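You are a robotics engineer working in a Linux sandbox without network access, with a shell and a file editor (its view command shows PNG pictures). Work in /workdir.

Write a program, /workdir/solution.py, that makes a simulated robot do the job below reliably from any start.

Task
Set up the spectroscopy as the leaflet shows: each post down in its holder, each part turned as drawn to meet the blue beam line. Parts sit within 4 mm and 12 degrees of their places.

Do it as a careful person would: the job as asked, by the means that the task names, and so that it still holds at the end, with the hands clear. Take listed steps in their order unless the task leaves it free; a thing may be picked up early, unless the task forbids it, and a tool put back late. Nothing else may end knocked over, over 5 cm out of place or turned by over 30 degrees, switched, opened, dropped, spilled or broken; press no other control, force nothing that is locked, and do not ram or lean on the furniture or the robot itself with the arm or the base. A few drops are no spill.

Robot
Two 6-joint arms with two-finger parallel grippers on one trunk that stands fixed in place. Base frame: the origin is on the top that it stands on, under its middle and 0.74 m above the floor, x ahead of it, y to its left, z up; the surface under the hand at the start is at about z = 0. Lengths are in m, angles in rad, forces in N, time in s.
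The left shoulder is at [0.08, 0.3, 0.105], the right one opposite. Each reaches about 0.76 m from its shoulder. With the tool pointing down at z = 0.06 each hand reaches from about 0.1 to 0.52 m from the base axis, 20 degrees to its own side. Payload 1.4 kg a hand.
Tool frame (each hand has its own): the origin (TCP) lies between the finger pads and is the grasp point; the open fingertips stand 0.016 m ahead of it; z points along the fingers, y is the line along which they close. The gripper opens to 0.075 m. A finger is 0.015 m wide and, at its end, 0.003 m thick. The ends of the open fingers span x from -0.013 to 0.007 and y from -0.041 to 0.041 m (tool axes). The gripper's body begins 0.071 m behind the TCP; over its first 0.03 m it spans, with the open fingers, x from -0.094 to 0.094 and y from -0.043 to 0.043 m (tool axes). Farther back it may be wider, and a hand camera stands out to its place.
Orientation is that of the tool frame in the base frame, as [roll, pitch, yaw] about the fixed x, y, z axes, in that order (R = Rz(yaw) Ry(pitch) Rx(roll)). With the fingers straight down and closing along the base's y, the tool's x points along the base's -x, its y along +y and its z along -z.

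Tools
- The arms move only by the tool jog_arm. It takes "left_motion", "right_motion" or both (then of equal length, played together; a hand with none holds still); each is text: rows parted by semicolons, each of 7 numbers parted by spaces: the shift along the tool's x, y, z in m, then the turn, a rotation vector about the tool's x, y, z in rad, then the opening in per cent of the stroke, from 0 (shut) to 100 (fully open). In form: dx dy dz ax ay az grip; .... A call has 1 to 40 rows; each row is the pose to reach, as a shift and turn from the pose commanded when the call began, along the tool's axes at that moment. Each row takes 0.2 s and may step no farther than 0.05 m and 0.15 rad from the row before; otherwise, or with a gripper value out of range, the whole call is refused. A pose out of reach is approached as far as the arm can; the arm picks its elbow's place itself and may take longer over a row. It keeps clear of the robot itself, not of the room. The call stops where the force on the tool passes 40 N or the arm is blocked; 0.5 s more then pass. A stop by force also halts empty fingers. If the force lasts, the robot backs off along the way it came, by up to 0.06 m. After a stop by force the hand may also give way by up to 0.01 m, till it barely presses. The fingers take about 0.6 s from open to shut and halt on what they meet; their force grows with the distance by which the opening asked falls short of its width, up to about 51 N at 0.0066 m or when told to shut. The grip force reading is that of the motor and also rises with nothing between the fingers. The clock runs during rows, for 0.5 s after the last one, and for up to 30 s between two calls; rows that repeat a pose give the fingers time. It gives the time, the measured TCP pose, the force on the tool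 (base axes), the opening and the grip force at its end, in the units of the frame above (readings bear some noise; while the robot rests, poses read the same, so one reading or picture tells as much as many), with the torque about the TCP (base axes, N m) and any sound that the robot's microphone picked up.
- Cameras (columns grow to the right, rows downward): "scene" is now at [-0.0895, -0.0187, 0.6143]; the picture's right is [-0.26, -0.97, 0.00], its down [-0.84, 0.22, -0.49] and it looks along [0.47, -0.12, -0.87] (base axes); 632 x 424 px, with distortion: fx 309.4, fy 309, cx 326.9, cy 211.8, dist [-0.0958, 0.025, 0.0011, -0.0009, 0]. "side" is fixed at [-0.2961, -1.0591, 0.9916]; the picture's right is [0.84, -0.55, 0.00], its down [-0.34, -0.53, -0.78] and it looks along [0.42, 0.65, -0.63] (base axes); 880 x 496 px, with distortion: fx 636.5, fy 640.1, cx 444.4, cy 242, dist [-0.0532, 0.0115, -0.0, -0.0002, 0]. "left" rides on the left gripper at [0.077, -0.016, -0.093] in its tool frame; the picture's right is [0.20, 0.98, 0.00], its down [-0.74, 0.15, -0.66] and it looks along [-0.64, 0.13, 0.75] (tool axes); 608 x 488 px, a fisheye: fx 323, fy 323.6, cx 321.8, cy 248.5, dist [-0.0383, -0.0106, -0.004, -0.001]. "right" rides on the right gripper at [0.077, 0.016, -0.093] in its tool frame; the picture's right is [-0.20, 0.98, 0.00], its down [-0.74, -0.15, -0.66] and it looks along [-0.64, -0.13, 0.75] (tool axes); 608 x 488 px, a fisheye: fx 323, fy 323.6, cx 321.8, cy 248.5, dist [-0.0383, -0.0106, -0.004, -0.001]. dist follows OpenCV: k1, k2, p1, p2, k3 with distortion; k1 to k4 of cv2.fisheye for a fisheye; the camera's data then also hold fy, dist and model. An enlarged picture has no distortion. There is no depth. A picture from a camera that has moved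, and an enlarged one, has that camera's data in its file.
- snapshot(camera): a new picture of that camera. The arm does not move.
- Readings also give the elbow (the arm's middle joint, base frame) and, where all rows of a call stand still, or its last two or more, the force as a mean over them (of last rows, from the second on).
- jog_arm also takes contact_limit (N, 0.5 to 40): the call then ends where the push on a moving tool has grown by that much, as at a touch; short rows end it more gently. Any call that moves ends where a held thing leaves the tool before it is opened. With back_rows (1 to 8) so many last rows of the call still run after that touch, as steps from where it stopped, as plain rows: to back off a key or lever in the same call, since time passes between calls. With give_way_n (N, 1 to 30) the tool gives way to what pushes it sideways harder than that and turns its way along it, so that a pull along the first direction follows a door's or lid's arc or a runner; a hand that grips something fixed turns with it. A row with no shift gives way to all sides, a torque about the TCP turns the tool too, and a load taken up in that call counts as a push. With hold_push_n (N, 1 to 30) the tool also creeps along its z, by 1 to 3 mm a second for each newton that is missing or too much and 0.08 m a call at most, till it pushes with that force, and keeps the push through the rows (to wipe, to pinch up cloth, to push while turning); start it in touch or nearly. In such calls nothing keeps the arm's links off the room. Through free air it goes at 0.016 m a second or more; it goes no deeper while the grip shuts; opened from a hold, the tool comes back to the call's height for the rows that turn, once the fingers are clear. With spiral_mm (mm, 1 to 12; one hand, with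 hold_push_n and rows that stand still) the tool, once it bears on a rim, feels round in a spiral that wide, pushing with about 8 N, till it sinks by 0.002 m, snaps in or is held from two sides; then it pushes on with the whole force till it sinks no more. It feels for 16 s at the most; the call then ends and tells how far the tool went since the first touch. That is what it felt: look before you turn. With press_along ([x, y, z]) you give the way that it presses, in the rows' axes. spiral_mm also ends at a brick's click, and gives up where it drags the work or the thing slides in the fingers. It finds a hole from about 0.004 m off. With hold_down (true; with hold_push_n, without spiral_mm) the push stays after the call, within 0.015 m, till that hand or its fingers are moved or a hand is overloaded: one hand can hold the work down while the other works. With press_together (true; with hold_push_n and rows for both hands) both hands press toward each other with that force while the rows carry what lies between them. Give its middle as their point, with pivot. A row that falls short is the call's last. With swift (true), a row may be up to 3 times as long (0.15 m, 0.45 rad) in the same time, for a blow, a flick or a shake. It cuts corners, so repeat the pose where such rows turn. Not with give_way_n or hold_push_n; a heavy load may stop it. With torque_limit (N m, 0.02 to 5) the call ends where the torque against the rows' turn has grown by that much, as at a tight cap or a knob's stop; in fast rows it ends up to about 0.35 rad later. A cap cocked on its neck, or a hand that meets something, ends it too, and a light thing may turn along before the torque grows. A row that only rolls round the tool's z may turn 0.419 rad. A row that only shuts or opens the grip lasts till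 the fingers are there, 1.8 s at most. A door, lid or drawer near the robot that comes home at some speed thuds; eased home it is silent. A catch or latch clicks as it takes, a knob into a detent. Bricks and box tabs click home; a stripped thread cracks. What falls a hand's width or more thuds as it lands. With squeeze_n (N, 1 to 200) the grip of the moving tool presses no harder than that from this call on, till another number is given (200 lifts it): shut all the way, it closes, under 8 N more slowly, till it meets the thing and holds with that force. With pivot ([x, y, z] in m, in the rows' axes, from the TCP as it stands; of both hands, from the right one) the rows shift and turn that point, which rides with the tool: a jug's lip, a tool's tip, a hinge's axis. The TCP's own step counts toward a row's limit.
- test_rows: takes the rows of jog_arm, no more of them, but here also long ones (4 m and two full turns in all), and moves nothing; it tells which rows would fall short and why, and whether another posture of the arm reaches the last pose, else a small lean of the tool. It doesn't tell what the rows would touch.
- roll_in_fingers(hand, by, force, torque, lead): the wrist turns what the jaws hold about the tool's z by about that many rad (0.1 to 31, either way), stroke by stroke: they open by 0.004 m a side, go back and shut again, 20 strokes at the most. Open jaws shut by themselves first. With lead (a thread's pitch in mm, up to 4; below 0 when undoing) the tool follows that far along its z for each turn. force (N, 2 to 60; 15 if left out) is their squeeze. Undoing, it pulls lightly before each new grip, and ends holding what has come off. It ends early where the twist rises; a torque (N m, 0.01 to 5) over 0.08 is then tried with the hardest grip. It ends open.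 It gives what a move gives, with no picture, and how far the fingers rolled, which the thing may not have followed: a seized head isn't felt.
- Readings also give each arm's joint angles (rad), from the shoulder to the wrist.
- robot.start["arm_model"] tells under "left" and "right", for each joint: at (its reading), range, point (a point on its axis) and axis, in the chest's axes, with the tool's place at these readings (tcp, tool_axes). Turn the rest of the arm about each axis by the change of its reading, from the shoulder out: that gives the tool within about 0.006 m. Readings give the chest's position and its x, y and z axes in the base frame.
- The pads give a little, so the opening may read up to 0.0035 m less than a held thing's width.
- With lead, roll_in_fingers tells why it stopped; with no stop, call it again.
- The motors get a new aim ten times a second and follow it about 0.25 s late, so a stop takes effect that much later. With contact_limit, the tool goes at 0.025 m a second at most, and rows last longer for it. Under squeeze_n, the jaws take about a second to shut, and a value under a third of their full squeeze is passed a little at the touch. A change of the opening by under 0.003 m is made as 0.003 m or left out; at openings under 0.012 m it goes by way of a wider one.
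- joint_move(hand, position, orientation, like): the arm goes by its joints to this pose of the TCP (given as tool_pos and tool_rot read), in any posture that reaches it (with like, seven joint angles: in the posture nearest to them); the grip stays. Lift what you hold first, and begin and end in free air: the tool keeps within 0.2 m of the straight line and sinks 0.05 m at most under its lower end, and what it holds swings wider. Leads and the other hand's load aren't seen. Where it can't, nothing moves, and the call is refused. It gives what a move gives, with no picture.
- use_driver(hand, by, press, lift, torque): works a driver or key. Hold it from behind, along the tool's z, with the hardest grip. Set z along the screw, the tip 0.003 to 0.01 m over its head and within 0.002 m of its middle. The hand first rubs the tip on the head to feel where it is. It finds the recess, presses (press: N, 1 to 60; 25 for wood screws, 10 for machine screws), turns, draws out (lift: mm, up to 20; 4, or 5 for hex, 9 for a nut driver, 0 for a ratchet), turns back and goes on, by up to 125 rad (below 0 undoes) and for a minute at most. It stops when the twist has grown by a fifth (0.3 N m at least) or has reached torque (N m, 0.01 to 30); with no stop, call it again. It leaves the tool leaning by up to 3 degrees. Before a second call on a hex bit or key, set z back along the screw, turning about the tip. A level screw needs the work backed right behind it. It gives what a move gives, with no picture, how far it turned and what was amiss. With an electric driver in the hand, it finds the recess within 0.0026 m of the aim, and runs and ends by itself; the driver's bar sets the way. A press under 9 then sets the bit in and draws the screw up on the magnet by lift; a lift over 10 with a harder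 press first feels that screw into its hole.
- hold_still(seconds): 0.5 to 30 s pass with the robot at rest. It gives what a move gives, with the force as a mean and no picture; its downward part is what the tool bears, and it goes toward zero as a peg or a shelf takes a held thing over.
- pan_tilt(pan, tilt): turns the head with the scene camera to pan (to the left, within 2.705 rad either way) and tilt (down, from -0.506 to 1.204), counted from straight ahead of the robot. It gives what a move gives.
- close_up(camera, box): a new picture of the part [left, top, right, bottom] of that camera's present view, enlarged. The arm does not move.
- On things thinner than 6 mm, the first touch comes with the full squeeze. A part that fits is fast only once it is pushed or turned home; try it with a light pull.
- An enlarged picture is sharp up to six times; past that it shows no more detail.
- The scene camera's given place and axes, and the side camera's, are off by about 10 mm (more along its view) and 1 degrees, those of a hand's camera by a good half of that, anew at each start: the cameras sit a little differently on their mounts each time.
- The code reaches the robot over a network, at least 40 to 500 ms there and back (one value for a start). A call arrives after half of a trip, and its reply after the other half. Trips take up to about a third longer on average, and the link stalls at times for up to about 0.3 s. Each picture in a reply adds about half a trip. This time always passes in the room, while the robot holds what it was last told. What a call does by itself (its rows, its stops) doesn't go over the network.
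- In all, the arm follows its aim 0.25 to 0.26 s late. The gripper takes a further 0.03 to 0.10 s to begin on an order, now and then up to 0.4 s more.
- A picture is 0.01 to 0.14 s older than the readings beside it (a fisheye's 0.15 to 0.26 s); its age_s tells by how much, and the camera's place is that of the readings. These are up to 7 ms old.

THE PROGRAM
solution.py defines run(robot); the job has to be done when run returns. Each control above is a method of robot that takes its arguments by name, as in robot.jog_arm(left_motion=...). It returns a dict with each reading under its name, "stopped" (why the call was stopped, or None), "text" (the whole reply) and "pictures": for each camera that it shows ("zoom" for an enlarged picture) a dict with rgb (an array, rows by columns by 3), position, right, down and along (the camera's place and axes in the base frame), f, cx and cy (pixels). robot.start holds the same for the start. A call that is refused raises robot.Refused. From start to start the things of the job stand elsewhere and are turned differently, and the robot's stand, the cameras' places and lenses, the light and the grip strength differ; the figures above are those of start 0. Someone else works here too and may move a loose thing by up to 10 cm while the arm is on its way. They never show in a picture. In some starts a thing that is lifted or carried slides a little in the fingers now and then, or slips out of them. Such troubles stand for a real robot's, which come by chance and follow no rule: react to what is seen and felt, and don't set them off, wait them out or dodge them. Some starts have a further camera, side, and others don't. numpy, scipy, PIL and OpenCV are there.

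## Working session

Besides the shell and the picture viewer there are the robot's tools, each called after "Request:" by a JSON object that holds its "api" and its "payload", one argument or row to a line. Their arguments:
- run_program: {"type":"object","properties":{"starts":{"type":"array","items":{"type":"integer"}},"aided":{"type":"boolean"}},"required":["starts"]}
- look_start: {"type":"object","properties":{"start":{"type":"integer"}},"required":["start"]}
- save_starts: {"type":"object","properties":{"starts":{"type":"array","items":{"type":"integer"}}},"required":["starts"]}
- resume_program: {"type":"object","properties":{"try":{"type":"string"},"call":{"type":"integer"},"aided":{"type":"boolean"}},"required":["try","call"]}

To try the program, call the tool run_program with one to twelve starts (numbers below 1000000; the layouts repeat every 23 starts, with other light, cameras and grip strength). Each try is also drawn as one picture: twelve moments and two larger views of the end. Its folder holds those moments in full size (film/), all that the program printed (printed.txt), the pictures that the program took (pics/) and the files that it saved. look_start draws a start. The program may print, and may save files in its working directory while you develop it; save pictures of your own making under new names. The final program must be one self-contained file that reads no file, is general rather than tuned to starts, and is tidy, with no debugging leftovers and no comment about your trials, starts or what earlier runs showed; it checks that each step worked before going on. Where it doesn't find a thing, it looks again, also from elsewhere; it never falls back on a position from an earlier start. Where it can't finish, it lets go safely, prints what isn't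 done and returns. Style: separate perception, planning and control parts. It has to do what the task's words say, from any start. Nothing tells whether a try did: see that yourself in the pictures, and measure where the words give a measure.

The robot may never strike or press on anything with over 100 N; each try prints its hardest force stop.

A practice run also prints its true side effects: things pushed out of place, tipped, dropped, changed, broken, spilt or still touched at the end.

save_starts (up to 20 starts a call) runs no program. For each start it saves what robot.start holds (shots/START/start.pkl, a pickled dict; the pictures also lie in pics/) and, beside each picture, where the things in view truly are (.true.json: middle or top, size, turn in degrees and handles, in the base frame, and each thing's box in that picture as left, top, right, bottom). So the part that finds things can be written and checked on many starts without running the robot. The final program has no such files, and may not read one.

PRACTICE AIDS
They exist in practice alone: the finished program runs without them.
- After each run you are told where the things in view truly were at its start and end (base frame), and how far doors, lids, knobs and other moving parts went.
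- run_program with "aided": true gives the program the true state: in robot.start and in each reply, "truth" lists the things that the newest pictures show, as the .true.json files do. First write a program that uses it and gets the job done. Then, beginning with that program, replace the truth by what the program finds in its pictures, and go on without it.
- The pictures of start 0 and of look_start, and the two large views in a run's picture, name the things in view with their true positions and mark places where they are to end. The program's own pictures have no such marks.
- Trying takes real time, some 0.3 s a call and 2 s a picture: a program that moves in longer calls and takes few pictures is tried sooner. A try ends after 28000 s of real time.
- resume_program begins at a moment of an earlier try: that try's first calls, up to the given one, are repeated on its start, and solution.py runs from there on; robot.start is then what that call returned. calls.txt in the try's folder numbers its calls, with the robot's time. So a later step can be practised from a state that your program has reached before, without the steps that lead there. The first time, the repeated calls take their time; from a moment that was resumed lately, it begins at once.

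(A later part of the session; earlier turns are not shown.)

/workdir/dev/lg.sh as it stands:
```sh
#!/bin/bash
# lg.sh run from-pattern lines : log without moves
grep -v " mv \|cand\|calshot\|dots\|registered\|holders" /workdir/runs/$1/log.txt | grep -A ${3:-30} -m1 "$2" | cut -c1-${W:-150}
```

View /workdir/runs/024_start89/film.png

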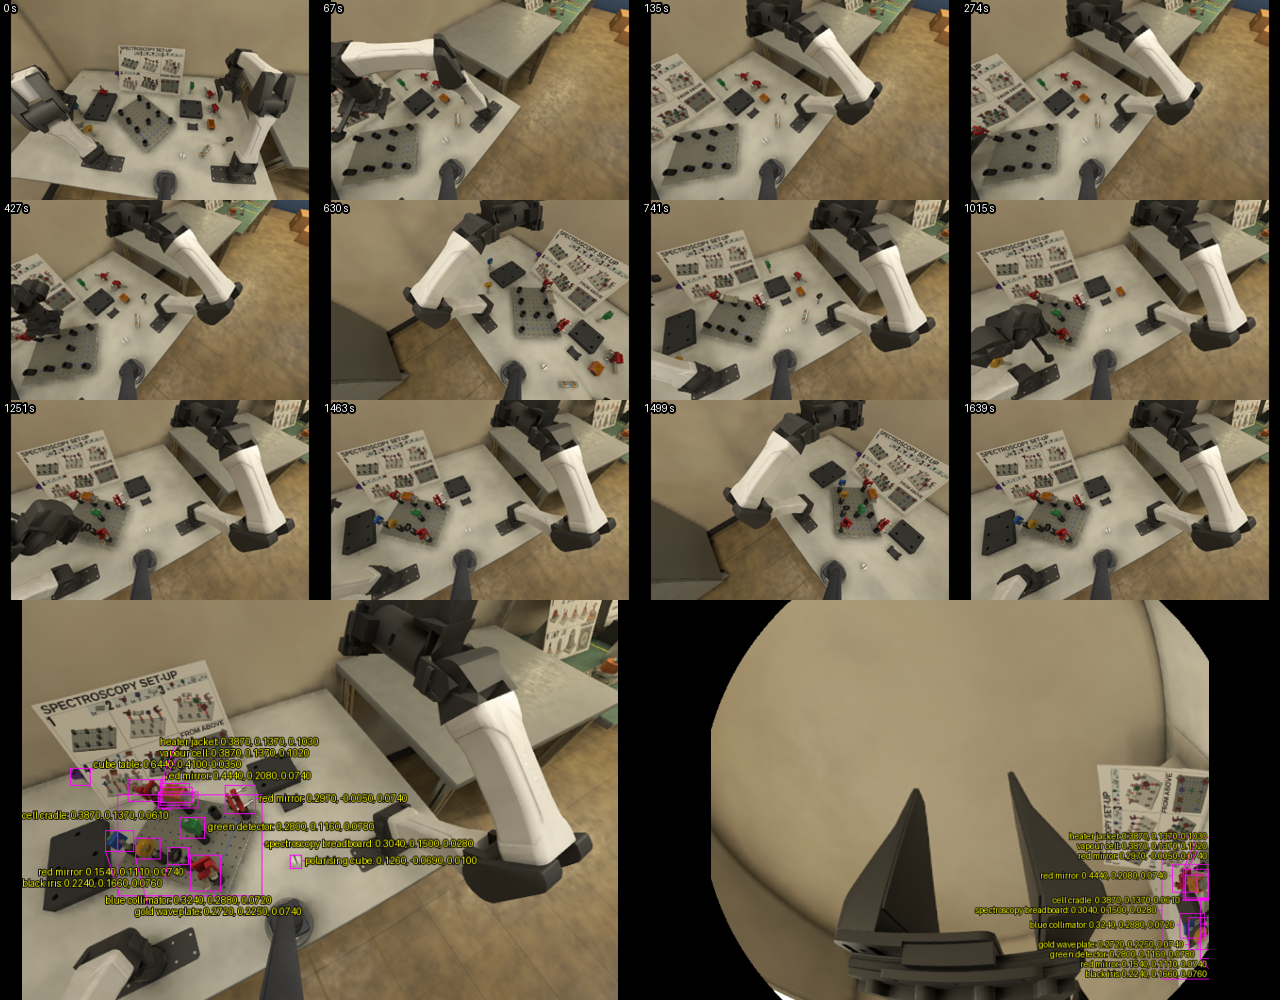

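```bash
cd /workdir; cat src/plan.py src/space.py
```

```text
from space import *
#--
# ======================================================================
# Planning, part 2: grasps, and the transfers that take a part to its place
# ======================================================================

BACK = 38 * MM
TIGHT = 2.5 * MM
TRANSFER_COST = 3.0
# How much wider than a part the fingers open, and where on their pads they take it, each with its cost.
SLACKS = ((16 * MM, 0.0), (8 * MM, 1.0))
PAD_POINTS = ((PAD, 0.0), (np.array([-0.5, 0, 11]) * MM, 0.9), (np.array([0.5, 0, 14.5]) * MM, 3.0))


class Grasp:
    """A pose of the tool in a part's frame. The part's own shape leaves the fingers so much slack."""

    def __init__(self, tool, width, slack, cost):
        self.tool, self.width, self.slack, self.cost = tool, width, slack, cost


@lru_cache(maxsize=None)
def grasps_of(kind):
    """Every way, in steps of 15 degrees, to bring the fingers to one of a kind's grips."""
    grasps, shape, camera = [], kind.shape, pose((0.077, 0, -0.094))

    def is_clear(tool, balls):
        centres = apply(tool, balls[:, :3])
        near = np.all(np.abs(centres - shape.middle) < shape.high - shape.middle + 1.2 * balls[:, 3:] + MM, axis=1)
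        return not near.any() or (shape.distances(centres[near]) - 1.2 * balls[near, 3]).min() > MM

    def is_flat(point, axis, width, along):
        faces = point - 6 * MM * along + np.outer(SIGNS, axis) * width / 2
        return shape.depths(faces).min(1).max() < 0.7 * MM

    for point, axis, width, cost in kind.grips:
        shut = hand_balls(width + 3 * MM, camera)
        sweeps = [np.concatenate([hand_balls(width + slack * share, camera) - (0, 0, back, 0) for share in (0.6, 1)
                                  for back in (0, 7 * MM, 15 * MM, 25 * MM, BACK)]) for slack, _ in SLACKS]
        first = unit(np.cross(axis, X if abs(axis[0]) < 0.9 else Y))
        for closing, along in ((s * axis, turn(axis * k * np.pi / 12) @ first) for s in SIGNS for k in range(24)):
            axes = np.c_[np.cross(closing, along), closing, along]
            for pad, surcharge in PAD_POINTS[:2 + is_flat(point, axis, width, along)]:
                tool = pose(point - axes @ pad, axes)
                if (along[2] < 0.3 or not kind.has_post or not kind.stands) and is_clear(tool, shut):
                    slack = next((slack for (slack, _), sweep in zip(SLACKS, sweeps) if is_clear(tool, sweep)), None)
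                    grasps += [Grasp(tool, width, slack, cost + surcharge)] if slack else []
    return grasps


class Place:
    """A pose in which a part may be left: in a holder (by number), on carriers, or loose."""

    def __init__(self, where, cost=0.0, holder=None, carriers=(), final=False):
        self.pose, self.cost, self.holder, self.carriers, self.final = where, cost, holder, carriers, final
        self.lift = 41 * MM if holder is not None else 30 * MM


class Rating:
    """What each grasp costs each arm at a place: to hold the part there (0), and to lift it too (1).

    Till an entry is checked for room, its cost is the least that it could be."""

    def __init__(self, place, count):
        self.place, self.costs = place, np.full((2, 2, count), np.inf)
        self.q, self.openings = np.zeros((3, 2, count, 6), np.float32), np.zeros((2, count))
        self.checked, self.batch = np.zeros((2, count), bool), 8


class Transfer:
    """One grasp of one arm takes a part from place to place, or swings it round in its holder."""

    def __init__(self, arm, grasp, source, target, openings, cost=0.0, swing=None):
        self.arm, self.grasp, self.source, self.target = arm, grasp, source, target
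        self.openings, self.cost, self.swing = openings, cost, swing


def holder_of(world, part):
    """Number of the holder that a part's post is in, or None."""
    local = inverse(world.board) @ part.pose
    distances = np.linalg.norm(HOLDERS - local[:2, 3], axis=1)
    inside = distances.min() < 5 * MM and local[2, 2] > 0.98 and local[2, 3] < HOLDER_TOP - 5 * MM
    return int(distances.argmin()) if part.kind.has_post and inside else None


def in_holder(world, number, yaw):
    return world.board @ pose((*HOLDERS[number], HOLDER_FLOOR), turn(Z * yaw))


class Planner:
    """Finds the cheapest chain of transfers that brings one part to one of its goals.

    Shunned are tool poses (arm, pose, cost) at which something went wrong before. Ignored things count as absent."""

    def __init__(self, world, arms, space_of, part, shunned, ignored=()):
        self.world, self.arms, self.space_of, self.part = world, arms, space_of, part
        self.shunned, self.ignored, self.grasps = shunned, [part, *ignored], list(grasps_of(part.kind))
        self.bearer = next((arm for arm in arms if arm.held is part), None)
        if self.bearer:
            self.grasps.append(Grasp(inverse(self.bearer.hold), self.bearer.grasp.width, self.bearer.grasp.slack, 0.0))
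        self.tools, self.widths, self.slacks, self.own_costs = (
            np.array([getattr(grasp, name) for grasp in self.grasps]) for name in ("tool", "width", "slack", "cost"))
        self.start = self.rate(Place(part.pose, holder=None if self.bearer else holder_of(world, part),
                                     carriers=world.under(part)))
        self.riders = [rider for rider in world.riders(part) if rider not in ignored]
        if self.riders:
            self.start.costs[1] = np.inf
        if self.bearer:
            self.start.costs[:], self.start.checked[:] = np.inf, True
            self.start.costs[1, arms.index(self.bearer), -1] = 0

    def rate(self, place):
        """Rates the grasps at a place by reach, by lean and by how flatly the camera looks."""
        rating, tools = Rating(place, len(self.grasps)), place.pose @ self.tools
        tips = np.array([(x, y, 15.5, 0) for x in (-5.3, 6.6) for y in (-1, 1)]) * MM
        heights = [moved_balls(tools, balls)[..., 2] - balls[:, 3] for balls in (tips, HAND_CORNERS)]
        floor = BOARD_TOP if place.holder is not None else 0.0
        numbers = np.flatnonzero((heights[0].min(1) - np.abs(tools[:, 2, 1]) * self.widths / 2 > floor)
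                                 & (heights[1].min(1) > floor) & (tools[:, 2, 2] < -0.07))
        tools = tools[numbers]
        for side, arm in enumerate(self.arms):
            q, margins = arm.model.solve(np.array([tools, tools @ pose(-Z * BACK), pose(Z * place.lift) @ tools]))
            margins = np.minimum.accumulate(np.where(np.abs(q - q[0]).max(2) < 0.8, margins, -1))[1:]
            cost = (np.arccos(-tools[:, 2, 2].clip(-1, 1)) / 0.9) ** 2 + self.own_costs[numbers] / 2
            cost += 1.2 * ramp(tools[:, 2, :3] @ unit(arm.model.camera[:3, 3] - PAD), 0.65, 0.25)
            for tool, surcharge in ((tool, surcharge) for other, tool, surcharge in self.shunned if other is arm):
                apart = np.linalg.norm((tools - tool)[:, :3] / (0.6, 0.6, 0.6, 0.03), axis=(1, 2))
                cost = cost + surcharge * np.exp(-apart ** 2)
            rating.q[:, side, numbers] = q
            rating.costs[:, side, numbers] = np.where(margins > 0.03, cost + 1.5 * ramp(margins, 0.15, 0.03), np.inf)
        return rating

    def check(self, rating, side, order):
        """Adds the cost of lacking room and sight to a batch of an arm's grasps, taken in this order."""
        numbers = order[~rating.checked[side, order] & np.isfinite(rating.costs[0, side, order])][:rating.batch]
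        rating.checked[side, numbers], rating.batch = True, min(2 * rating.batch, 128)
        arm, place = self.arms[side], rating.place
        space, least = self.space_of(arm, self.ignored, place.carriers), np.full((2, len(numbers)), np.inf)
        for slack, surcharge in SLACKS:
            openings = np.minimum(self.widths[numbers] + slack, STROKE)
            worth = (self.slacks[numbers] >= slack) & (least[1] > surcharge + 0.5)
            for opening in np.unique(openings[worth]):
                some = np.flatnonzero(worth & (openings == opening))
                q = rating.q[:, side, numbers[some]].reshape(-1, 6).astype(float)
                room, own = np.minimum.accumulate(space.gaps(q, opening)[:2].reshape(2, 3, -1), axis=1)[:, 1:]
                costs = 5 * ramp(room, 15 * MM, TIGHT) ** 2 + 5 * ramp(own, 30 * MM, 0) ** 2 + surcharge
                costs[(room < TIGHT) | (own < 0)] = np.inf
                better = (costs[1] < least[1, some]) | (np.isinf(least[1, some]) & (costs[0] < least[0, some]))
                least[:, some[better]], rating.openings[side, numbers[some[better]]] = costs[:, better], opening
        lens, tools = arm.model.camera[:3, 3], place.pose @ self.tools[numbers]
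        sight = np.array([(*(lens + share * (PAD - lens)), (4 + 10 * share) * MM) for share in (0.25, 0.4, 0.55, 0.7)])
        least += 4 * ramp(space.room(moved_balls(tools, sight)), 0, -10 * MM)
        if place.holder is not None or place.final:
            cameras = arm.model.tool(rating.q[2, side, numbers].astype(float)) @ arm.model.camera
            sights = apply(self.world.board, DOTS) - cameras[:, None, :3, 3]
            dots = ((unit(sights) @ cameras[:, :3, 2:3])[..., 0] > 0.8).sum(1)
            least += 2 * ramp(dots, 25, 5)
        rating.costs[:, side, numbers] += least

    def cost_of_picking(self):
        while True:
            costs = self.start.costs[1]
            side, number = np.unravel_index(np.argmin(costs), costs.shape)
            if self.start.checked[side, number] or np.isinf(costs[side, number]):
                return costs[side, number]
            self.check(self.start, side, np.argsort(costs[side], kind="stable"))

    def links(self, source, ratings):
        """The best transfer from a rated place to each of the others: (target, cost, costs, ratings passed, swing)."""
        for target in ratings:
            yield target, source.costs[1] + target.costs[1], [source, target], None
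        ring = [rating for rating in ratings if rating.place.holder == source.place.holder is not None]
        for sign in SIGNS:
            swings = [(sign * (heading(r.place.pose) - heading(source.place.pose)) + 0.01) % (2 * np.pi) - 0.01
                      for r in ring]
            passed, last_swing, worst = [source], 0.0, source.costs[0]
            for swing, target in sorted(zip(swings, ring), key=lambda pair: pair[0]):
                if swing - last_swing > 0.6:
                    break
                steady = np.abs(target.q[0] - passed[-1].q[0]).max(2) < 1.0
                worst = np.where(steady, np.maximum(worst, target.costs[0]), np.inf)
                passed, last_swing = passed + [target], swing
                yield target, source.costs[0] + worst + 0.2 * swing - 1.0, passed, sign * swing

    def shortest(self, ratings, limit):
        """Cost and links of the cheapest chain by the ratings as they stand."""
        chains, done = {self.start: (0.0, [])}, set()
        to_come = TRANSFER_COST - 1 + min(rating.costs[0].min() for rating in ratings if rating.place.final), 0.0
        while len(done) < len(chains):
            source = min((r for r in chains if r not in done), key=lambda r: chains[r][0] + to_come[r.place.final])
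            cost, chain = chains[source]
            if source.place.final:
                return cost, chain
            done.add(source)
            for target, costs, passed, swing in self.links(source, ratings):
                total = cost + TRANSFER_COST + costs.min() + target.place.cost
                if total + to_come[target.place.final] < limit and total < chains.get(target, (np.inf,))[0]:
                    chains[target] = (total, chain + [(costs, passed, swing)])
        return np.inf, []

    def cheapest(self, ratings, limit=60.0):
        """Checks the room along the cheapest chain till one holds. Gives its cost and its transfers."""
        while True:
            cost, chain = self.shortest(ratings, limit)
            transfers, sure = [], True
            for costs, passed, swing in chain:
                side, number = np.unravel_index(np.argmin(costs), costs.shape)
                for rating in passed:
                    if not rating.checked[side, number]:
                        self.check(rating, side, np.argsort(costs[side], kind="stable"))
                        sure = False
                ends = passed[0], passed[-1]
                transfers.append(Transfer(self.arms[side], self.grasps[number], *(end.place for end in ends),
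                                          [end.openings[side, number] for end in ends], costs[side, number], swing))
            if sure:
                return cost, transfers

    def is_free(self, place, margin):
        points, holder = apply(place.pose, self.part.shape.hull_points), place.holder
        passed = [self.world.plate, *self.ignored, *self.riders, *place.carriers]
        return all(thing.shape.distances(apply(inverse(thing.pose), points)).min() > margin
                   for thing in self.world.things(but=passed + ([] if holder is None else [self.world.holders[holder]]))
                   if np.linalg.norm(thing.centre - points[0]) < thing.shape.radius + 0.15)

    def holder_places(self, number, yaws, cost):
        places = [Place(in_holder(self.world, number, yaw), cost, number) for yaw in yaws]
        return [place for place in places if self.is_free(place, 3 * MM)]

    def table_spots(self):
        """Free spots of the table, among the things that are known to stand on it."""
        things, kind = self.world.things(but=[self.part]), self.part.kind
        hull = ConvexHull([thing.centre[:2] for thing in things + [self.part]] + self.world.trodden).equations
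        spots, chosen = grid_over(((0.15, 0.55), (-0.6, 0.6)), 0.02), []
        spots = spots[(spots[:, :2] @ hull[:, :2].T + hull[:, 2]).max(1) < 0]
        room = np.min([thing.shape.distances(apply(inverse(thing.pose), spots + Z * z)) for thing in things
                       for z in (0.02, 0.07)], axis=0)
        room = np.minimum(room - kind.shape.radius, 0.05)
        for wish in [self.part.centre] + [(x, y * s, 0) for x, y in ((0.25, 0.05), (0.35, 0.35)) for s in SIGNS]:
            apart = np.min([np.linalg.norm(spots - other, axis=1) for other in chosen + [Z]], axis=0)
            chosen.append(spots[np.argmax(room - 0.15 * np.linalg.norm(spots - wish, axis=1) - (apart < 0.08))])
        return chosen

    def table_places(self):
        """Places on the table, with the part lying as it does or, by a quarter turn at most, nearer to its usual way."""
        shape, kind, up = self.part.shape, self.part.kind, self.part.pose[2, :3]
        rests = [rest @ twin[:3, :3] for rest in kind.usual_rests + kind.other_rests for twin in kind.symmetries]
        steady = [rest for rest in rests if not kind.has_post or rest[2, 2] < 0.9]
        present = max(steady, key=lambda rest: rest[2] @ up)
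        usual = kind.usual_rests[0] if not kind.has_post or not kind.stands else present
        between = max(steady, key=lambda rest: min(rest[2] @ up, rest[2] @ usual[2]))
        chosen = [usual] if kind.name == "cell" and abs(up[0]) < 0.5 else [present, between, usual]
        chosen = [rest for k, rest in enumerate(chosen) if all(rest[2] @ other[2] < 0.99 for other in chosen[:k])]
        poses = [pose(spot - rotation @ shape.middle * (1, 1, 0) - Z * lowest(shape, pose(rotation=rotation)), rotation)
                 for spot in self.table_spots() for rotation in (spin @ rest for rest in chosen for spin in spins(8))]
        places = [Place(where, 6.0 if kind.has_post and up[2] > 0.9 else 1.5) for where in poses]
        return [place for place in places if self.is_free(place, 10 * MM) and PLATE.distances(
            apply(inverse(self.world.board) @ place.pose, shape.hull_points) * (1, 1, 0) + Z * 0.015).min() > 5 * MM]

    def spare_places(self, barred=None):
        """Places to leave the part in for a while: empty holders other than the barred one, and the table."""
        taken = [barred] + [holder_of(self.world, part) for part in self.world.parts if not part.held]
        numbers = [number for number in range(len(HOLDERS)) if number not in taken and self.part.kind.has_post]
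        return [place for number in numbers
                for place in self.holder_places(number, np.arange(6) * np.pi / 3, 1.0)] + self.table_places()

    def leave(self, places):
        """Transfers that bring the part to any one of the places."""
        ratings = [self.rate(Place(p.pose, p.cost, p.holder, p.carriers, final=True)) for p in places]
        transfers = self.cheapest(ratings)[1] if places else []
        for transfer in transfers:
            transfer.target = next(place for place in places if place.pose is transfer.target.pose)
        return transfers

    def plan(self, goals, thorough):
        """Cost and transfers to one of the goals, by way of other places only where that pays."""
        if not self.is_free(goals[0], MM):
            return np.inf, []
        ratings, own = [self.rate(goal) for goal in goals], goals[0].holder
        best = self.cheapest(ratings)
        if own is not None and (best[0] > TRANSFER_COST + 5 or self.start.place.holder == own):
            yaw = heading(inverse(self.world.board) @ goals[0].pose)
            yaws = [yaw + k * np.pi / 6 for k in range(12) if k % (12 // self.part.kind.fold)]
            ratings += [self.rate(place) for place in self.holder_places(own, yaws, 0.0)]
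            best = self.cheapest(ratings)
        if thorough and best[0] > 2 * TRANSFER_COST + 6 and np.isfinite(self.start.costs[1]).any():
            ratings += [self.rate(place) for place in self.spare_places(own)]
            best = self.cheapest(ratings, min(best[0] + 0.01, 60.0))
        return best
from arm import *
#--
# ======================================================================
# Planning, part 1: free space and paths
# ======================================================================

PARK = np.array([0, -0.8, 1.85, 0.55, 1.57, -1.3])
ROOMY = 25 * MM
ABOVE_ALL = 0.13


def borne(gaps):
    """Gaps to what bears a part count for more, as they are well known and a touch does no harm."""
    return 3 * gaps + 2 * MM


class Space:
    """What one arm has to keep clear of, with the other arm parked."""

    def __init__(self, world, arm, other, ignored=(), carriers=()):
        self.arm, self.carriers, self.feet = arm, carriers, [arm.chain.base, other.chain.base]
        self.things = world.things(but=[*ignored, arm.held, *world.feet])
        self.others = np.r_[POLE_BALLS, other.balls(PARK)]
        places = np.array([thing.centre for thing in world.parts + world.stands] + [(0.52, 0, 0)])
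        self.low = np.array([-0.45, min(-0.52, places[:, 1].min() - 0.19)])
        self.high = np.array([max(0.66, places[:, 0].max() + 0.07), max(0.52, places[:, 1].max() + 0.19)])

    def room(self, balls):
        """Clearance, up to ROOMY, of each set of balls (sets, balls, 4)."""
        centres, radii = balls[..., :3].reshape(-1, 3), balls[..., 3].ravel()
        room = np.minimum(centres[:, :2] - self.low, self.high - centres[:, :2]).min(1) + ROOMY / 2
        room = np.minimum(np.minimum(room - radii, borne(centres[:, 2] - radii)), ROOMY)
        squares, low, high = (centres ** 2).sum(1), centres.min(0) - radii.max(), centres.max(0) + radii.max()
        for thing in self.things:
            centre, reach = thing.centre, thing.shape.radius + ROOMY
            if np.all((centre + reach > low) & (centre - reach < high)):
                near = np.flatnonzero(squares - 2 * centres @ centre + centre @ centre < (reach + radii) ** 2)
                gaps = thing.shape.distances(apply(inverse(thing.pose), centres[near])) - radii[near]
                room[near] = np.minimum(room[near], borne(gaps) if thing in self.carriers else gaps)
        return room.reshape(balls.shape[:2]).min(1)

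    def gaps(self, q, opening, load=None):
        """At joint angles (n, 6): the gaps to things, to the robot itself and to the table's top.

        A load is given as points in the tool frame."""
        balls = hand_balls(opening, self.arm.model.camera)
        outer = np.r_[balls[balls[:, 3] > 0], balls[balls[:, 3] == 0][::9]]
        if load is not None:
            load = np.c_[load, np.full(len(load), 1.5 * MM)]
            balls, outer = np.r_[balls, load], np.r_[outer, load[:18]]
        tools = self.arm.correction @ self.arm.model.tool(q)
        hand, outer, links = moved_balls(tools, balls), moved_balls(tools, outer), arm_balls(self.arm.chain, q)
        own = [ball_gaps(np.concatenate([outer, links], 1), self.others), ball_gaps(outer, links[:, :6]) + 5 * MM]
        own += [(FOOT_HULL.depths(outer[..., :3] - foot).min(-1) - outer[..., 3]).min(1) for foot in self.feet]
        return np.array([np.minimum(self.room(hand), self.room(links)), np.min(own, axis=0),
                         (hand[..., 2] - hand[..., 3]).min(1)])

    def clearance(self, q, opening, load=None):
        return self.gaps(q, opening, load)[:2].min(0)

    def raised(self, q, height):
        """Joint angles with the arm swung up at the shoulder."""
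        reach = np.linalg.norm((self.arm.chain.forward(q)[:3, 3] - self.arm.chain.base)[:2])
        return q - np.eye(6)[1] * height / max(reach, 0.25)

    def hoisted(self, q, height, outward=0.0):
        """Joint angles with the wrist higher, the hand leaning no more than it has to."""
        chain, tool = self.arm.chain, self.arm.chain.forward(q)
        shift = Z * height + outward * unit((tool[:3, 3] - chain.base) * (1, 1, 0))
        return np.clip(chain.solve(shifted(tool, shift))[0], chain.limits[:, 0] + 0.06, chain.limits[:, 1] - 0.06)

    def detours(self, start, goal, random):
        """Lists of joint angles to go by, the short and plain ones first."""
        heights = (0, 0.05), (0.05, 0), (0.05, 0.05), (0.04, 0.1), (0.1, 0.04), (0.1, 0.1), (0.15, 0.15), (0.22, 0.22)
        plain = [[]] + [[lift(start, a), lift(goal, b)] for lift in (self.raised, self.hoisted) for a, b in heights]
        yield from sorted(plain, key=lambda vias: np.abs(np.diff([start, *vias, goal], axis=0)).max(1).sum())
        limits, model = self.arm.chain.limits, self.arm.model
        for k in range(160):
            ends = []
            for q in (start, goal):
                height, backed = random.uniform(0.02, 0.2), model.solve(model.tool(q) @ pose(-Z * random.uniform(0, 0.07)))
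                ends.append([backed[0]] * int(backed[1] > 0.03 and k % 3 == 0))
                q = ends[-1][0] if ends[-1] else q
                ends[-1].append(self.hoisted(q, height, random.normal() * 0.05) if random.random() < 0.6
                                else self.raised(q, height))
            middle = ((ends[0][-1] + ends[1][-1]) / 2 if k % 2 else PARK) + random.normal(size=6) * 0.35
            yield ends[0] + [np.clip(middle, limits[:, 0] + 0.1, limits[:, 1] - 0.1)] * (k % 4 != 0) + ends[1][::-1]

    def route(self, goal, random):
        """Corners of a free path to the given joint angles, above all loose parts except near its ends."""
        arm = self.arm
        load = None if arm.held is None else apply(arm.hold, arm.held.shape.hull_points)
        opening, ends = max(arm.opening, arm.width), np.array([arm.aim, goal])
        end_gaps, end_places = self.gaps(ends, opening, load), arm.model.tool(ends)[:, None, :3, 3]
        best, best_lack = None, np.inf
        for number, vias in enumerate(self.detours(*ends, random)):
            corners = np.array([arm.aim, *vias, goal])
            path = np.concatenate([np.linspace(a, b, int(np.abs(b - a).max() / 0.04) + 4)
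                                   for a, b in zip(corners, corners[1:])])
            tools = arm.model.tool(path)
            margins = arm.model.solve(tools)[1]
            if margins.min() < min(0.04, *margins[[0, -1]]) - 0.005:
                continue
            away = tools[:, :3, 3] - end_places
            far, aside = np.linalg.norm(away, axis=2), np.linalg.norm(away[..., :2], axis=2)
            wanted = (end_gaps[..., None] - MM + np.array([0.15 * far, 0.15 * far, 0.9 * aside - 0.01])).min(1)
            lacks = np.minimum(wanted, [[18 * MM], [30 * MM], [ABOVE_ALL]]) - self.gaps(path, opening, load)
            lack = (lacks.max(1) * (1, 0.5, 0.12)).max()
            if lack < best_lack and (lack > 10 * MM or arm.permits(path)):
                best, best_lack = corners[1:], lack
            if best_lack <= (0.5 * MM if number < 16 else 4 * MM):
                break
        trace('route', number, best_lack)
        if best_lack > 10 * MM:
            raise Barred("there is no free path")
        return best

    def viewpoints(self, target, distances, count, random):
        """Joint angles, far apart, from which the hand's camera sees a point of the table."""
        arm, size = self.arm, 6000
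        chain, offset = arm.chain, target - arm.chain.base
        q = random.uniform((-0.8, -0.7, 0.5, 1.9, 0.95, -1.9), (0.8, 1.1, 2.4, 3.4, 2.2, 1.9), (size, 6))
        q[:, 0] += chain.sense * np.arctan2(offset[1], max(offset[0], 0.1))
        q[:, 3] -= q[:, 1] + q[:, 2]
        tools = arm.model.tool(q)
        cameras = tools @ arm.model.camera
        sight = target - cameras[:, :3, 3]
        distance, local = np.linalg.norm(sight, axis=1), (unit(sight)[:, None] @ cameras[:, :3, :3])[:, 0]
        cost = (np.linalg.norm(local - (0, -0.2, 0.98), axis=1) * 2 + unit(sight)[:, 2]
                + 8 * np.abs(distance - np.clip(distance, *distances)))
        cost[arm.model.solve(tools)[1] < 0.1] = np.inf
        order = np.argsort(cost)[:600]
        order = order[np.all(self.gaps(q[order], STROKE).T > (20 * MM, 35 * MM, ABOVE_ALL + 0.02), axis=1)][:60]
        chosen = list(order[:1])
        while 0 < len(chosen) < min(count, len(order)):
            apart = np.linalg.norm((q[order, None] - q[chosen]) * (2, 1.5, 1.5, 1.5, 1.5, 0.5), axis=2).min(1)
            chosen.append(order[np.argmax(apart - cost[order])])
        return list(q[chosen])


def ball_gaps(balls, others):
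    """Least gap between each set of balls (sets, n, 4) and other balls, one set of them or one for each."""
    a, b = balls[..., :3], others[..., :3]
    squares = (a * a).sum(-1)[..., None] + (b * b).sum(-1)[..., None, :] - 2 * a @ np.swapaxes(b, -1, -2)
    return (np.sqrt(np.abs(squares)) - balls[:, :, None, 3] - others[..., None, :, 3]).min((1, 2))
```

```bash
cd /workdir; W=220 dev/lg.sh 024_start89 "PLAN cube table" 45
```

```text
[ 452  426] PLAN cube table 14.3 L w32/48/48 lean 59/60 H2, R~ w32/48/48 lean 15/15 goal
[ 457  435]   update cube table 0.60 sight 0.96 [0. 0. 0.] [ 0.4 -0.1  0.5] at [652.  394.9  35. ] v028_cubetable
[ 457  435] PRINT there is no room for the fingers at the cube table
[ 458  435] PLAN cube table 17.7 L w32/40/48 lean 59/60 H2, R~ w32/48/48 lean 15/15 goal
[ 460  438]   update cube table 0.61 sight 0.97 [0. 0. 0.] [ 0.1 -0.2 -0.1] at [652.  394.9  35. ] v029_cubetable
[ 460  438] PRINT there is no room for the fingers at the cube table
[ 460  438] PLAN cube table 19.7 L w32/40/48 lean 59/60 H2, R~ w32/48/48 lean 15/15 goal
[ 460  438] PLAN back mirror 10.8 R w50/66/66 lean 44/45 H3, R~ w40/56/56 lean 15/15 goal
[ 465  447]   update mirror 0.48 sight 0.98 [0. 0. 0.] [-0.3 -0.2 -0.1] at [ 555.3 -259.1   22. ] v030_mirror
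[ 467  450]   update mirror 0.48 sight 0.98 [0.1 0.  0. ] [-0. -0. -0.] at [ 555.4 -259.1   22. ] v031_mirror
[ 474  462]  closed mirror width 51.0 of 50.7 [-0.2  1.1 -1. ] [ 0.  -0.1  0.1]
[ 478  465]   inhand 0.51 0.51 [-0.7  0.3  0.7] [ 0.2 -0.2  0.1] v032_held
[ 489  475]   inhand 0.42 0.42 [ 0.5  0.  -0.9] [ 0.3 -0.1  0.3] v033_held
[ 493  478]   inhand 0.45 0.45 [ 0.  -0.   0.2] [-0.   0.2 -0. ] v034_held
[ 501  488]  down to 20.0 [-1.1 -0.3 22.7] [-0.   0.   0.1] F [ 2.4  0.2 -0.8]
[ 504  491]  down to -2.5 [-1.4  1.3  8.1] [ 0.6  0.4 -0.5] F [ 0.  -0.8  1.5]
[ 507  492]  down to -5.5 [-1.6  1.1  1.9] [ 0.4  0.6 -0.8] F [ 1.4 -0.3  0.3]
[ 511  498]   update mirror 0.38 sight 0.95 [ 0.4 -0.1 -0.9] [ 0.   1.1 -1.5] at [294.  -10.5  73.3] v035_mirror
[ 511  498] PLAN back mirror 2.8 R~ w40/56/56 lean 14/15 goal
[ 515  505]   update mirror 0.46 sight 0.94 [ 0.2 -0.1  0.8] [-0.1 -0.3  0. ] at [294.2 -10.7  74. ] v036_mirror
[ 518  508]   update mirror 0.50 sight 0.94 [-0.  -0.2  0.3] [-0.2 -0.2 -0.2] at [294.2 -10.9  74.3] v037_mirror
[ 523  516]  closed mirror width 41.2 of 40.8 [ 0.2  0.4 -0.6] [0.1 0.1 0.2]
[ 533  524]  down to -2.5 [-0.6  0.2 -0.7] [ 0.2  0.2 -0.2] F [-0.1 -1.9 -0.7]
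[ 537  529]   update mirror 0.49 sight 0.94 [ 0.4 -0.3  0.2] [ 0.2 -0.5 -0.2] at [296.7 -12.   74.4] v038_mirror
[ 538  529] PLAN cube table 20.7 L w32/40/48 lean 59/60 H5, L w32/48/48 lean 0/0 goal
[ 544  539]   update cube table 0.60 sight 0.98 [0. 0. 0.] [0.1 0.2 0. ] at [652.  394.9  35. ] v039_cubetable
[ 544  539] PRINT there is no room for the fingers at the cube table
[ 546  539] PLAN cube table 23.5 L w32/40/48 lean 59/60 H5, L w32/48/48 lean 0/0 goal
[ 548  543]   update cube table 0.61 sight 0.96 [0. 0. 0.] [-0.1 -0.3 -0.1] at [652.  394.9  35. ] v040_cubetable
[ 548  543] PRINT there is no room for the fingers at the cube table
[ 549  543] PLAN cube table 25.8 L w32/40/48 lean 60/60 H5, L w32/48/48 lean 15/15 goal
[ 552  546]   update cube table 0.63 sight 0.96 [0. 0. 0.] [-0. -0. -0.] at [652.  394.9  35. ] v041_cubetable
[ 552  546] PRINT there is no room for the fingers at the cube table
[ 552  546] PLAN cube table 27.1 L w32/40/48 lean 60/60 H5, L w32/48/48 lean 0/0 goal
[ 555  550]   update cube table 0.59 sight 0.97 [0. 0. 0.] [ 0.1  0.4 -0. ] at [652.  394.9  35. ] v042_cubetable
[ 555  550] PRINT there is no room for the fingers at the cube table
[ 556  550] PLAN cube table 29.4 L w32/40/48 lean 59/60 H5, L w32/48/48 lean 15/15 goal
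[ 558  553]   update cube table 0.63 sight 0.97 [0. 0. 0.] [0.  0.1 0. ] at [652.  394.9  35. ] v043_cubetable
[ 558  553] PRINT there is no room for the fingers at the cube table
[ 559  553] PLAN cube table 31.4 L w32/40/48 lean 59/60 H5, L w32/48/48 lean 15/15 goal
[ 561  556]   update cube table 0.60 sight 0.96 [0. 0. 0.] [-0.1 -0.3  0. ] at [652.  394.9  35. ] v044_cubetable
[ 561  556] PRINT there is no room for the fingers at the cube table
[ 562  556] PLAN cube table 33.2 L w32/40/48 lean 59/60 H5, L w32/48/48 lean 0/0 goal
[ 564  559]   update cube table 0.62 sight 0.96 [0. 0. 0.] [-0.  -0.2 -0.1] at [652.  394.9  35. ] v045_cubetable
[ 564  559] PRINT there is no room for the fingers at the cube table
[ 565  559] PLAN cube table 35.6 L w32/40/48 lean 60/60 H5, L w32/48/48 lean 0/0 goal
```

```bash
cd /workdir; cat src/arm.py src/kin.py; sed -n 60,109p src/calib.py
```

```text
from calib import *
#--
# ======================================================================
# Control: one arm
# ======================================================================

# Friction makes each joint trail its command by about TRAIL. A tremor that dies away cancels that.
TRAIL = np.array([4.5, 11, 7, 8, 7, 7]) * 1e-3
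TREMOR = np.array([2.2, -1.8, 1.4, -1.1, 0.8, -0.5, 0])
TREMOR_SIGNS = np.array([(1, 1, a, b, c, 1) for a in SIGNS for b in SIGNS for c in SIGNS])


class Arm:
    """Moves an arm by joint angles. Its aim is where it would come to rest, if nothing held it."""

    def __init__(self, robot, side):
        self.robot, self.side = robot, side
        self.chain = Chain(robot.start["arm_model"][side], np.array(robot.start["chest position"]))
        self.model = ArmModel(self.chain, 1 if side == "left" else -1)
        self.correction, self.opening = np.eye(4), STROKE
        self.held = self.grasp = self.hold = self.first_hold = self.hold_width = None
        self.lens = View(robot.start["pictures"][side])
        self.read(robot.start)
        self.aim, self.lead = self.q, np.zeros(6)

    def read(self, reply):
        """Takes in a reply. Its tool pose tells the joint angles more finely than their own readings."""
        rounded = np.array(reply[self.side + "_joint angles"])[self.chain.used]
        rotation = Rotation.from_euler("xyz", reply[self.side + "_tool_rot"]).as_matrix()
        fine = self.chain.solve(pose(reply[self.side + "_tool_pos"], rotation))[0]
        self.q = fine if np.abs(fine - rounded).max() < 0.03 else rounded
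        self.width, self.stopped = reply[self.side + "_width"], reply.get("stopped")

    @property
    def tool(self):
        """True pose of the fingers."""
        return self.correction @ self.model.tool(self.q)

    def solve(self, tools):
        return self.model.solve(inverse(self.correction) @ tools)

    def balls(self, q=None):
        """Balls that cover the arm and its hand, as it stands or at other joint angles."""
        q = self.q if q is None else q
        hand = moved_balls(self.model.tool(q), hand_balls(self.width, self.model.camera))
        return np.r_[arm_balls(self.chain, q), hand[hand[:, 3] > 0]]

    def look(self):
        """A new picture from the hand."""
        view = View(self.robot.snapshot(camera=self.side)["pictures"][self.side])
        view.pose = self.tool @ self.model.camera
        return view

    def fingers(self, tool=None, width=None):
        tool, width = self.tool if tool is None else tool, width or self.width
        return [Thing(FINGERS[sign], tool @ pose(Y * sign * width / 2), halo=1.2 * MM) for sign in SIGNS]

    def share_in_sight(self, q, points):
        """The share of the points that the hand's camera would see from other joint angles."""
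        tool = self.model.tool(q)
        self.lens.pose = tool @ self.model.camera
        return 1 - hidden(self.lens, points, self.fingers(tool, self.opening)).mean()

    def motion(self, path, opening):
        """The argument that gives the robot a path of joint angles as rows."""
        rows = inverse(self.chain.forward(self.aim + self.lead)) @ self.chain.forward(path)
        texts, turned = [], np.zeros(3)
        for row in rows:
            short = turn_vector(row)
            turned = min((short, short - 2 * np.pi * unit(short)), key=lambda way: np.linalg.norm(way - turned))
            texts.append(" ".join(f"{value:.5f}" for value in (*row[:3, 3], *turned, 100 * opening / STROKE)))
        return {self.side + "_motion": ";".join(texts)}

    def permits(self, path, opening=None):
        """Whether the robot itself finds a path in reach and clear of its body."""
        path = path[np.linspace(0, len(path) - 1, min(len(path), 40)).round().astype(int)]
        try:
            reply = self.robot.test_rows(**self.motion(path, self.opening if opening is None else opening))
        except self.robot.Refused:
            return True
        trace('permits', reply["text"])
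        return "fall short" not in reply["text"]

    def send(self, aims, leads, **options):
        """Commands joint angles, each with its lead. Tells whether all of them were run."""
        for first in range(0, len(aims), 30):
            some_aims, some_leads = aims[first:first + 30], leads[first:first + 30]
            try:
                reply = self.robot.jog_arm(**self.motion(some_aims + some_leads, self.opening), **options)
            except self.robot.Refused as refusal:
                raise Barred(f"a move was refused: {refusal}") from None
            self.read(reply)
            trace('move', self, some_aims, some_leads, reply)
            self.aim, self.lead = some_aims[-1], some_leads[-1]
            if reply["stopped"] or "out of reach" in reply["text"]:
                self.aim, self.lead = self.q, np.zeros(6)
                return False
        return True

    def follow(self, path, touching=False, trembling=False, calm=True):
        """Runs through joint angles, and calms the joints' friction at the end.

        Unless the hand is touching something, the next move counts from where this one got to."""
        sways = self.chain.forward(path[-1] + TRAIL * TREMOR_SIGNS) - self.chain.forward(path[-1])
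        tremor = TRAIL * TREMOR_SIGNS[np.linalg.norm(sways[:, :3] @ (0, 0, 0.04, 1), axis=1).argmin()]
        leads = [self.lead]
        for step in np.diff(np.r_[[self.aim], path], axis=0):
            leads.append(np.sign(step) * TRAIL + (leads[-1] - np.sign(step) * TRAIL) * np.exp(-np.abs(step) / 0.003))
        leads = 1.8 * np.outer((-1) ** np.arange(len(path), 0, -1), tremor) if trembling else np.array(leads[1:])
        if calm:
            ending = TREMOR[2 * trembling:]
            path, leads = np.r_[path, [path[-1]] * len(ending)], np.r_[leads, np.outer(ending, tremor)]
        done = self.send(np.array(path), leads)
        if not touching:
            self.aim = self.q
        return done

    def paced(self, corners, pace):
        """Rows along straight lines through joint angles, easing in and out; pace 1 is the fastest."""
        corners = np.r_[[self.aim], corners]
        fine = np.concatenate([np.linspace(a, b, 10, endpoint=False) for a, b in zip(corners, corners[1:])]
                              + [corners[-1:]])
        tools = self.chain.forward(fine)
        effort = np.max([np.linalg.norm(np.diff(tools[:, :3, 3], axis=0), axis=1) / 0.034,
                         np.linalg.norm(np.diff(tools[:, :3, :3], axis=0), axis=(1, 2)) / (0.105 * np.sqrt(2)),
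                         np.abs(np.diff(fine, axis=0)).max(1) / 0.105], axis=0) / pace
        length = np.r_[0, np.cumsum(effort + 1e-9)]
        steps = np.r_[0.5, np.ones(max(int(np.ceil(length[-1] - 1)), 0)), 0.5] if length[-1] > 0.5 else np.ones(1)
        marks = np.cumsum(steps) * length[-1] / steps.sum()
        return np.transpose([np.interp(marks, length, angles) for angles in fine.T])

    def travel(self, corners, pace=1.0, **manner):
        return self.follow(self.paced(corners, pace), **manner)

    def along(self, tools, pace=0.3, **manner):
        """Moves the fingers through poses."""
        corners, margins = self.solve(np.array(tools))
        if margins.min() < -0.01 or np.abs(np.diff(np.r_[[self.aim], corners], axis=0)).max() > 1.0:
            raise Barred("the arm can't follow the line")
        return self.travel(corners, pace, **manner)

    def straight(self, target, pace=0.3, **manner):
        start = self.correction @ self.model.tool(self.aim)
        return self.along([blend(start, target, share) for share in np.linspace(0, 1, 6)[1:]], pace, **manner)

    def settle(self, target, point, tolerance):
        """Corrects the fingers' pose till a point that rides with them is where it should be."""
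        for _ in range(3):
            error = pose_error(self.tool, target, point)
            if np.linalg.norm(error[:3] * (1, 1, 0.6)) < tolerance and np.linalg.norm(error[3:]) < 20 * tolerance:
                break
            self.straight(target)

    def grip(self, opening, **options):
        """Opens or shuts the fingers, and waits till they have stopped."""
        self.opening = float(np.clip(opening, 0, STROKE))
        self.send(np.array([self.aim] * 2), np.array([self.lead] * 2), **options)
        for _ in range(5):
            width = self.width
            if opening > 0 and abs(width - self.opening) < 2 * MM:
                break
            self.send(self.aim[None], self.lead[None])
            if abs(self.width - width) < 0.4 * MM:
                break

    def back_off(self, distance):
        """Draws the fingers back along their length, as far as the arm can."""
        tools = np.array([self.tool @ pose(-Z * distance * share) for share in np.linspace(0.2, 1, 5)])
        limits = self.chain.limits
        self.travel(np.clip(self.solve(tools)[0], limits[:, 0] + 0.02, limits[:, 1] - 0.02), 0.3)

    def take(self, part, grasp, hold):
        """Notes that the fingers hold a part, whose pose in the tool frame is given."""
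        self.held, self.grasp, self.hold_width, part.held = part, grasp, self.width, True
        self.hold = self.first_hold = hold

    def release(self):
        if self.held:
            self.held.held, self.held = False, None

    def check_hold(self):
        """Raises Lost if the fingers have closed on nothing."""
        part = self.held
        if part and self.stopped:
            self.grip(0.0)
        if part and self.width < min(self.hold_width - 6 * MM, 0.5 * self.hold_width):
            part.pose = self.tool @ self.hold
            self.release()
            raise Lost(part, "slipped out of the fingers")
from geom import *
#--
# ======================================================================
# Kinematics of one arm
# ======================================================================

class Chain:
    """Base yaw, three pitch joints, a side joint and a roll; sizes come from the arm model."""

    def __init__(self, model, chest):
        used = [i for i, axis in enumerate(model["axis"]) if np.any(axis)]
        self.used = used
        self.at = np.array(model["at"], float)[used]
        self.limits = np.array(model["range"], float)[used]
        self.points = np.array(model["point"], float)[used] + chest
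        self.axes = unit(np.array(model["axis"], float)[used])
        left, _, right = np.linalg.svd(np.array(model["tool_axes"], float).T)
        self.tool = pose(np.array(model["tcp"]) + chest, left @ right)
        self.sense = float(np.sign(self.axes[0, 2]))
        self.base = self.points[0] * (1, 1, 0)
        p, roll_axis = self.points, self.tool[:3, 2]
        wrist = p[5] + roll_axis * np.dot(p[4] - p[5], roll_axis)
        self.shoulder = np.array([np.linalg.norm((p[1] - p[0])[:2]), p[1, 2]])
        self.lengths = [np.linalg.norm(b - a) for a, b in ((p[1], p[2]), (p[2], p[3]), (p[3], wrist))]
        self.crank = angle_between(p[2] - p[1], p[3] - p[2]) - self.at[2]
        self.wrist_in_tool = apply(inverse(self.tool), wrist)
        self.twists = np.zeros((6, 4, 4))
        self.twists[:, :3, :3] = np.cross(np.eye(3), self.axes[:, None])
        self.twists[:, :3, 3] = np.cross(self.points, self.axes)

    def forward(self, q):
        """Tool poses for joint angles (..., 6)."""
        moved = np.eye(4)
        for twist, angle in zip(self.twists, np.moveaxis(q - self.at, -1, 0)):
            angle = angle[..., None, None]
            moved = moved @ (np.eye(4) + np.sin(angle) * twist + (1 - np.cos(angle)) * (twist @ twist))
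        return moved @ self.tool

    def solve(self, tools, offsets=0.0):
        """Joint angles for tool poses (..., 4, 4), and how far they stay inside their ranges."""
        tools = np.asarray(tools)
        along, across = tools[..., :3, 2], tools[..., :3, 0]
        wrist = tools[..., :3, 3] + tools[..., :3, :3] @ self.wrist_in_tool - self.base
        azimuth = np.arctan2(wrist[..., 1], wrist[..., 0])
        out = np.stack([np.cos(azimuth), np.sin(azimuth), 0 * azimuth], -1)
        normal = np.cross(Z, out)
        side = np.arcsin(np.clip((along * normal).sum(-1), -1, 1))
        pitch = np.arctan2((along * out).sum(-1), along[..., 2]) % (2 * np.pi)
        upper, fore, last = self.lengths
        r = np.hypot(wrist[..., 0], wrist[..., 1]) - last * np.sin(pitch) - self.shoulder[0]
        z = wrist[..., 2] - last * np.cos(pitch) - self.shoulder[1]
        cosine = (r * r + z * z - upper ** 2 - fore ** 2) / (2 * upper * fore)
        bend = np.arccos(np.clip(cosine, -1, 1))
        lift = np.arctan2(r, z) - np.arctan2(fore * np.sin(bend), upper + fore * np.cos(bend))
        unrolled = np.cos(pitch)[..., None] * out - np.sin(pitch)[..., None] * Z
        roll = np.arctan2((np.cross(unrolled, across) * along).sum(-1), (unrolled * across).sum(-1))
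        q = np.stack([self.sense * azimuth, lift, bend - self.crank, pitch - lift - bend + self.crank,
                      np.pi / 2 - self.sense * side, self.sense * roll], -1) - offsets
        margin = np.minimum(q - self.limits[:, 0], self.limits[:, 1] - q).min(-1)
        margin = np.minimum(margin, 2 * np.hypot(wrist[..., 0], wrist[..., 1]) - 0.07)
        return q, np.minimum(margin, np.where(cosine < 1, bend - 0.25, 0.75 - cosine))

    def skeleton(self, q):
        """Shoulder, elbow, wrist joint and wrist centre for joint angles (..., 6)."""
        azimuth = self.sense * q[..., 0]
        out = np.stack([np.cos(azimuth), np.sin(azimuth), 0 * azimuth], -1)
        points = [self.base + self.shoulder[0] * out + self.shoulder[1] * Z]
        slopes = (q[..., 1], q[..., 1] + q[..., 2] + self.crank, q[..., 1:4].sum(-1))
        for length, slope in zip(self.lengths, slopes):
            points.append(points[-1] + length * (np.sin(slope)[..., None] * out + np.cos(slope)[..., None] * Z))
        return np.stack(points, -2)
    x = max((np.r_[shift * MM, 0, 0, 0] for shift in np.mgrid[-12:13:2, -12:13:2, -21:22:3].reshape(3, -1).T),
            key=contrast)
    for reach in (8, 6, 4, 3, 2, 2):
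        pixels, outward = outline_at(x)
        steps = np.arange(-reach - 1, reach + 1.1, 0.5)
        profile = sample(picture, pixels[:, None] + steps[:, None] * outward[:, None])
        rise = np.maximum(profile[:, 2:] - profile[:, :-2], 0)
        offset = rise ** 3 @ steps[1:-1] / ((rise ** 3).sum(1) + 1e-9)
        weight = 2 * ramp(rise.max(1), 0, 0.15) / np.hypot(1, 3 * offset / reach)
        x = least_squares(lambda v: np.r_[weight * (((outline_at(v)[0] - pixels) * outward).sum(1) - offset),
                                          v / 0.006], x, x_scale=0.01).x
    return stated @ nudge(x)


class ArmModel:
    """Where the fingers and the camera of an arm truly are, given its joint readings.

    Its errors are a pose of the foot, joint offsets and a pose of the tool."""

    SPREADS = np.r_[[0.008] * 3, [0.015] * 3, [0.03] * 6, [1.2 * MM] * 3, [0.006] * 3]

    def __init__(self, chain, sign):
        self.chain, self.errors, self.sightings, self.calibrated = chain, np.zeros(18), [], False
        axes = np.array([(0.203 * sign, 0.979, 0), (-0.7386, 0.1535 * sign, -0.6565), (-0.6428, 0.1332 * sign, 0.7544)])
        place = np.array([77.4, -16.2 * sign, -93.6]) * MM
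        self.camera = self.stated_camera = pose(place, Rotation.from_matrix(axes.T).as_matrix())

    def tool(self, q, errors=None):
        x = self.errors if errors is None else errors
        return nudge(x[:6]) @ self.chain.forward(q + x[6:12]) @ nudge(x[12:])

    def solve(self, tools):
        """Joint readings at which the fingers are at these poses, and their margin to the limits."""
        x = self.errors
        return self.chain.solve(inverse(nudge(x[:6])) @ tools @ inverse(nudge(x[12:])), x[6:12])

    def learn(self, q, camera, point):
        """Takes in the camera's true pose, as found from dots round a point."""
        self.sightings.append((q, camera, apply(inverse(camera), point)))
        q, cameras, points = (np.array(column) for column in zip(*self.sightings[-60:]))
        spread = 0.5 * MM + 0.002 * np.linalg.norm(points, axis=1, keepdims=True)

        def misses(x):
            model = self.tool(q, x) @ self.camera
            shift = ((model - cameras)[:, :3, :3] @ points[..., None])[..., 0] + (model - cameras)[:, :3, 3]
            twist = np.cross(cameras[:, :3, :3], model[:, :3, :3], axis=1).sum(2) / 2
            return np.r_[x / self.SPREADS, np.c_[shift / spread, twist / (2 * spread)].ravel()]

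        self.errors = least_squares(misses, self.errors, x_scale=self.SPREADS, loss="soft_l1", f_scale=2.5,
                                    max_nfev=10).x
```

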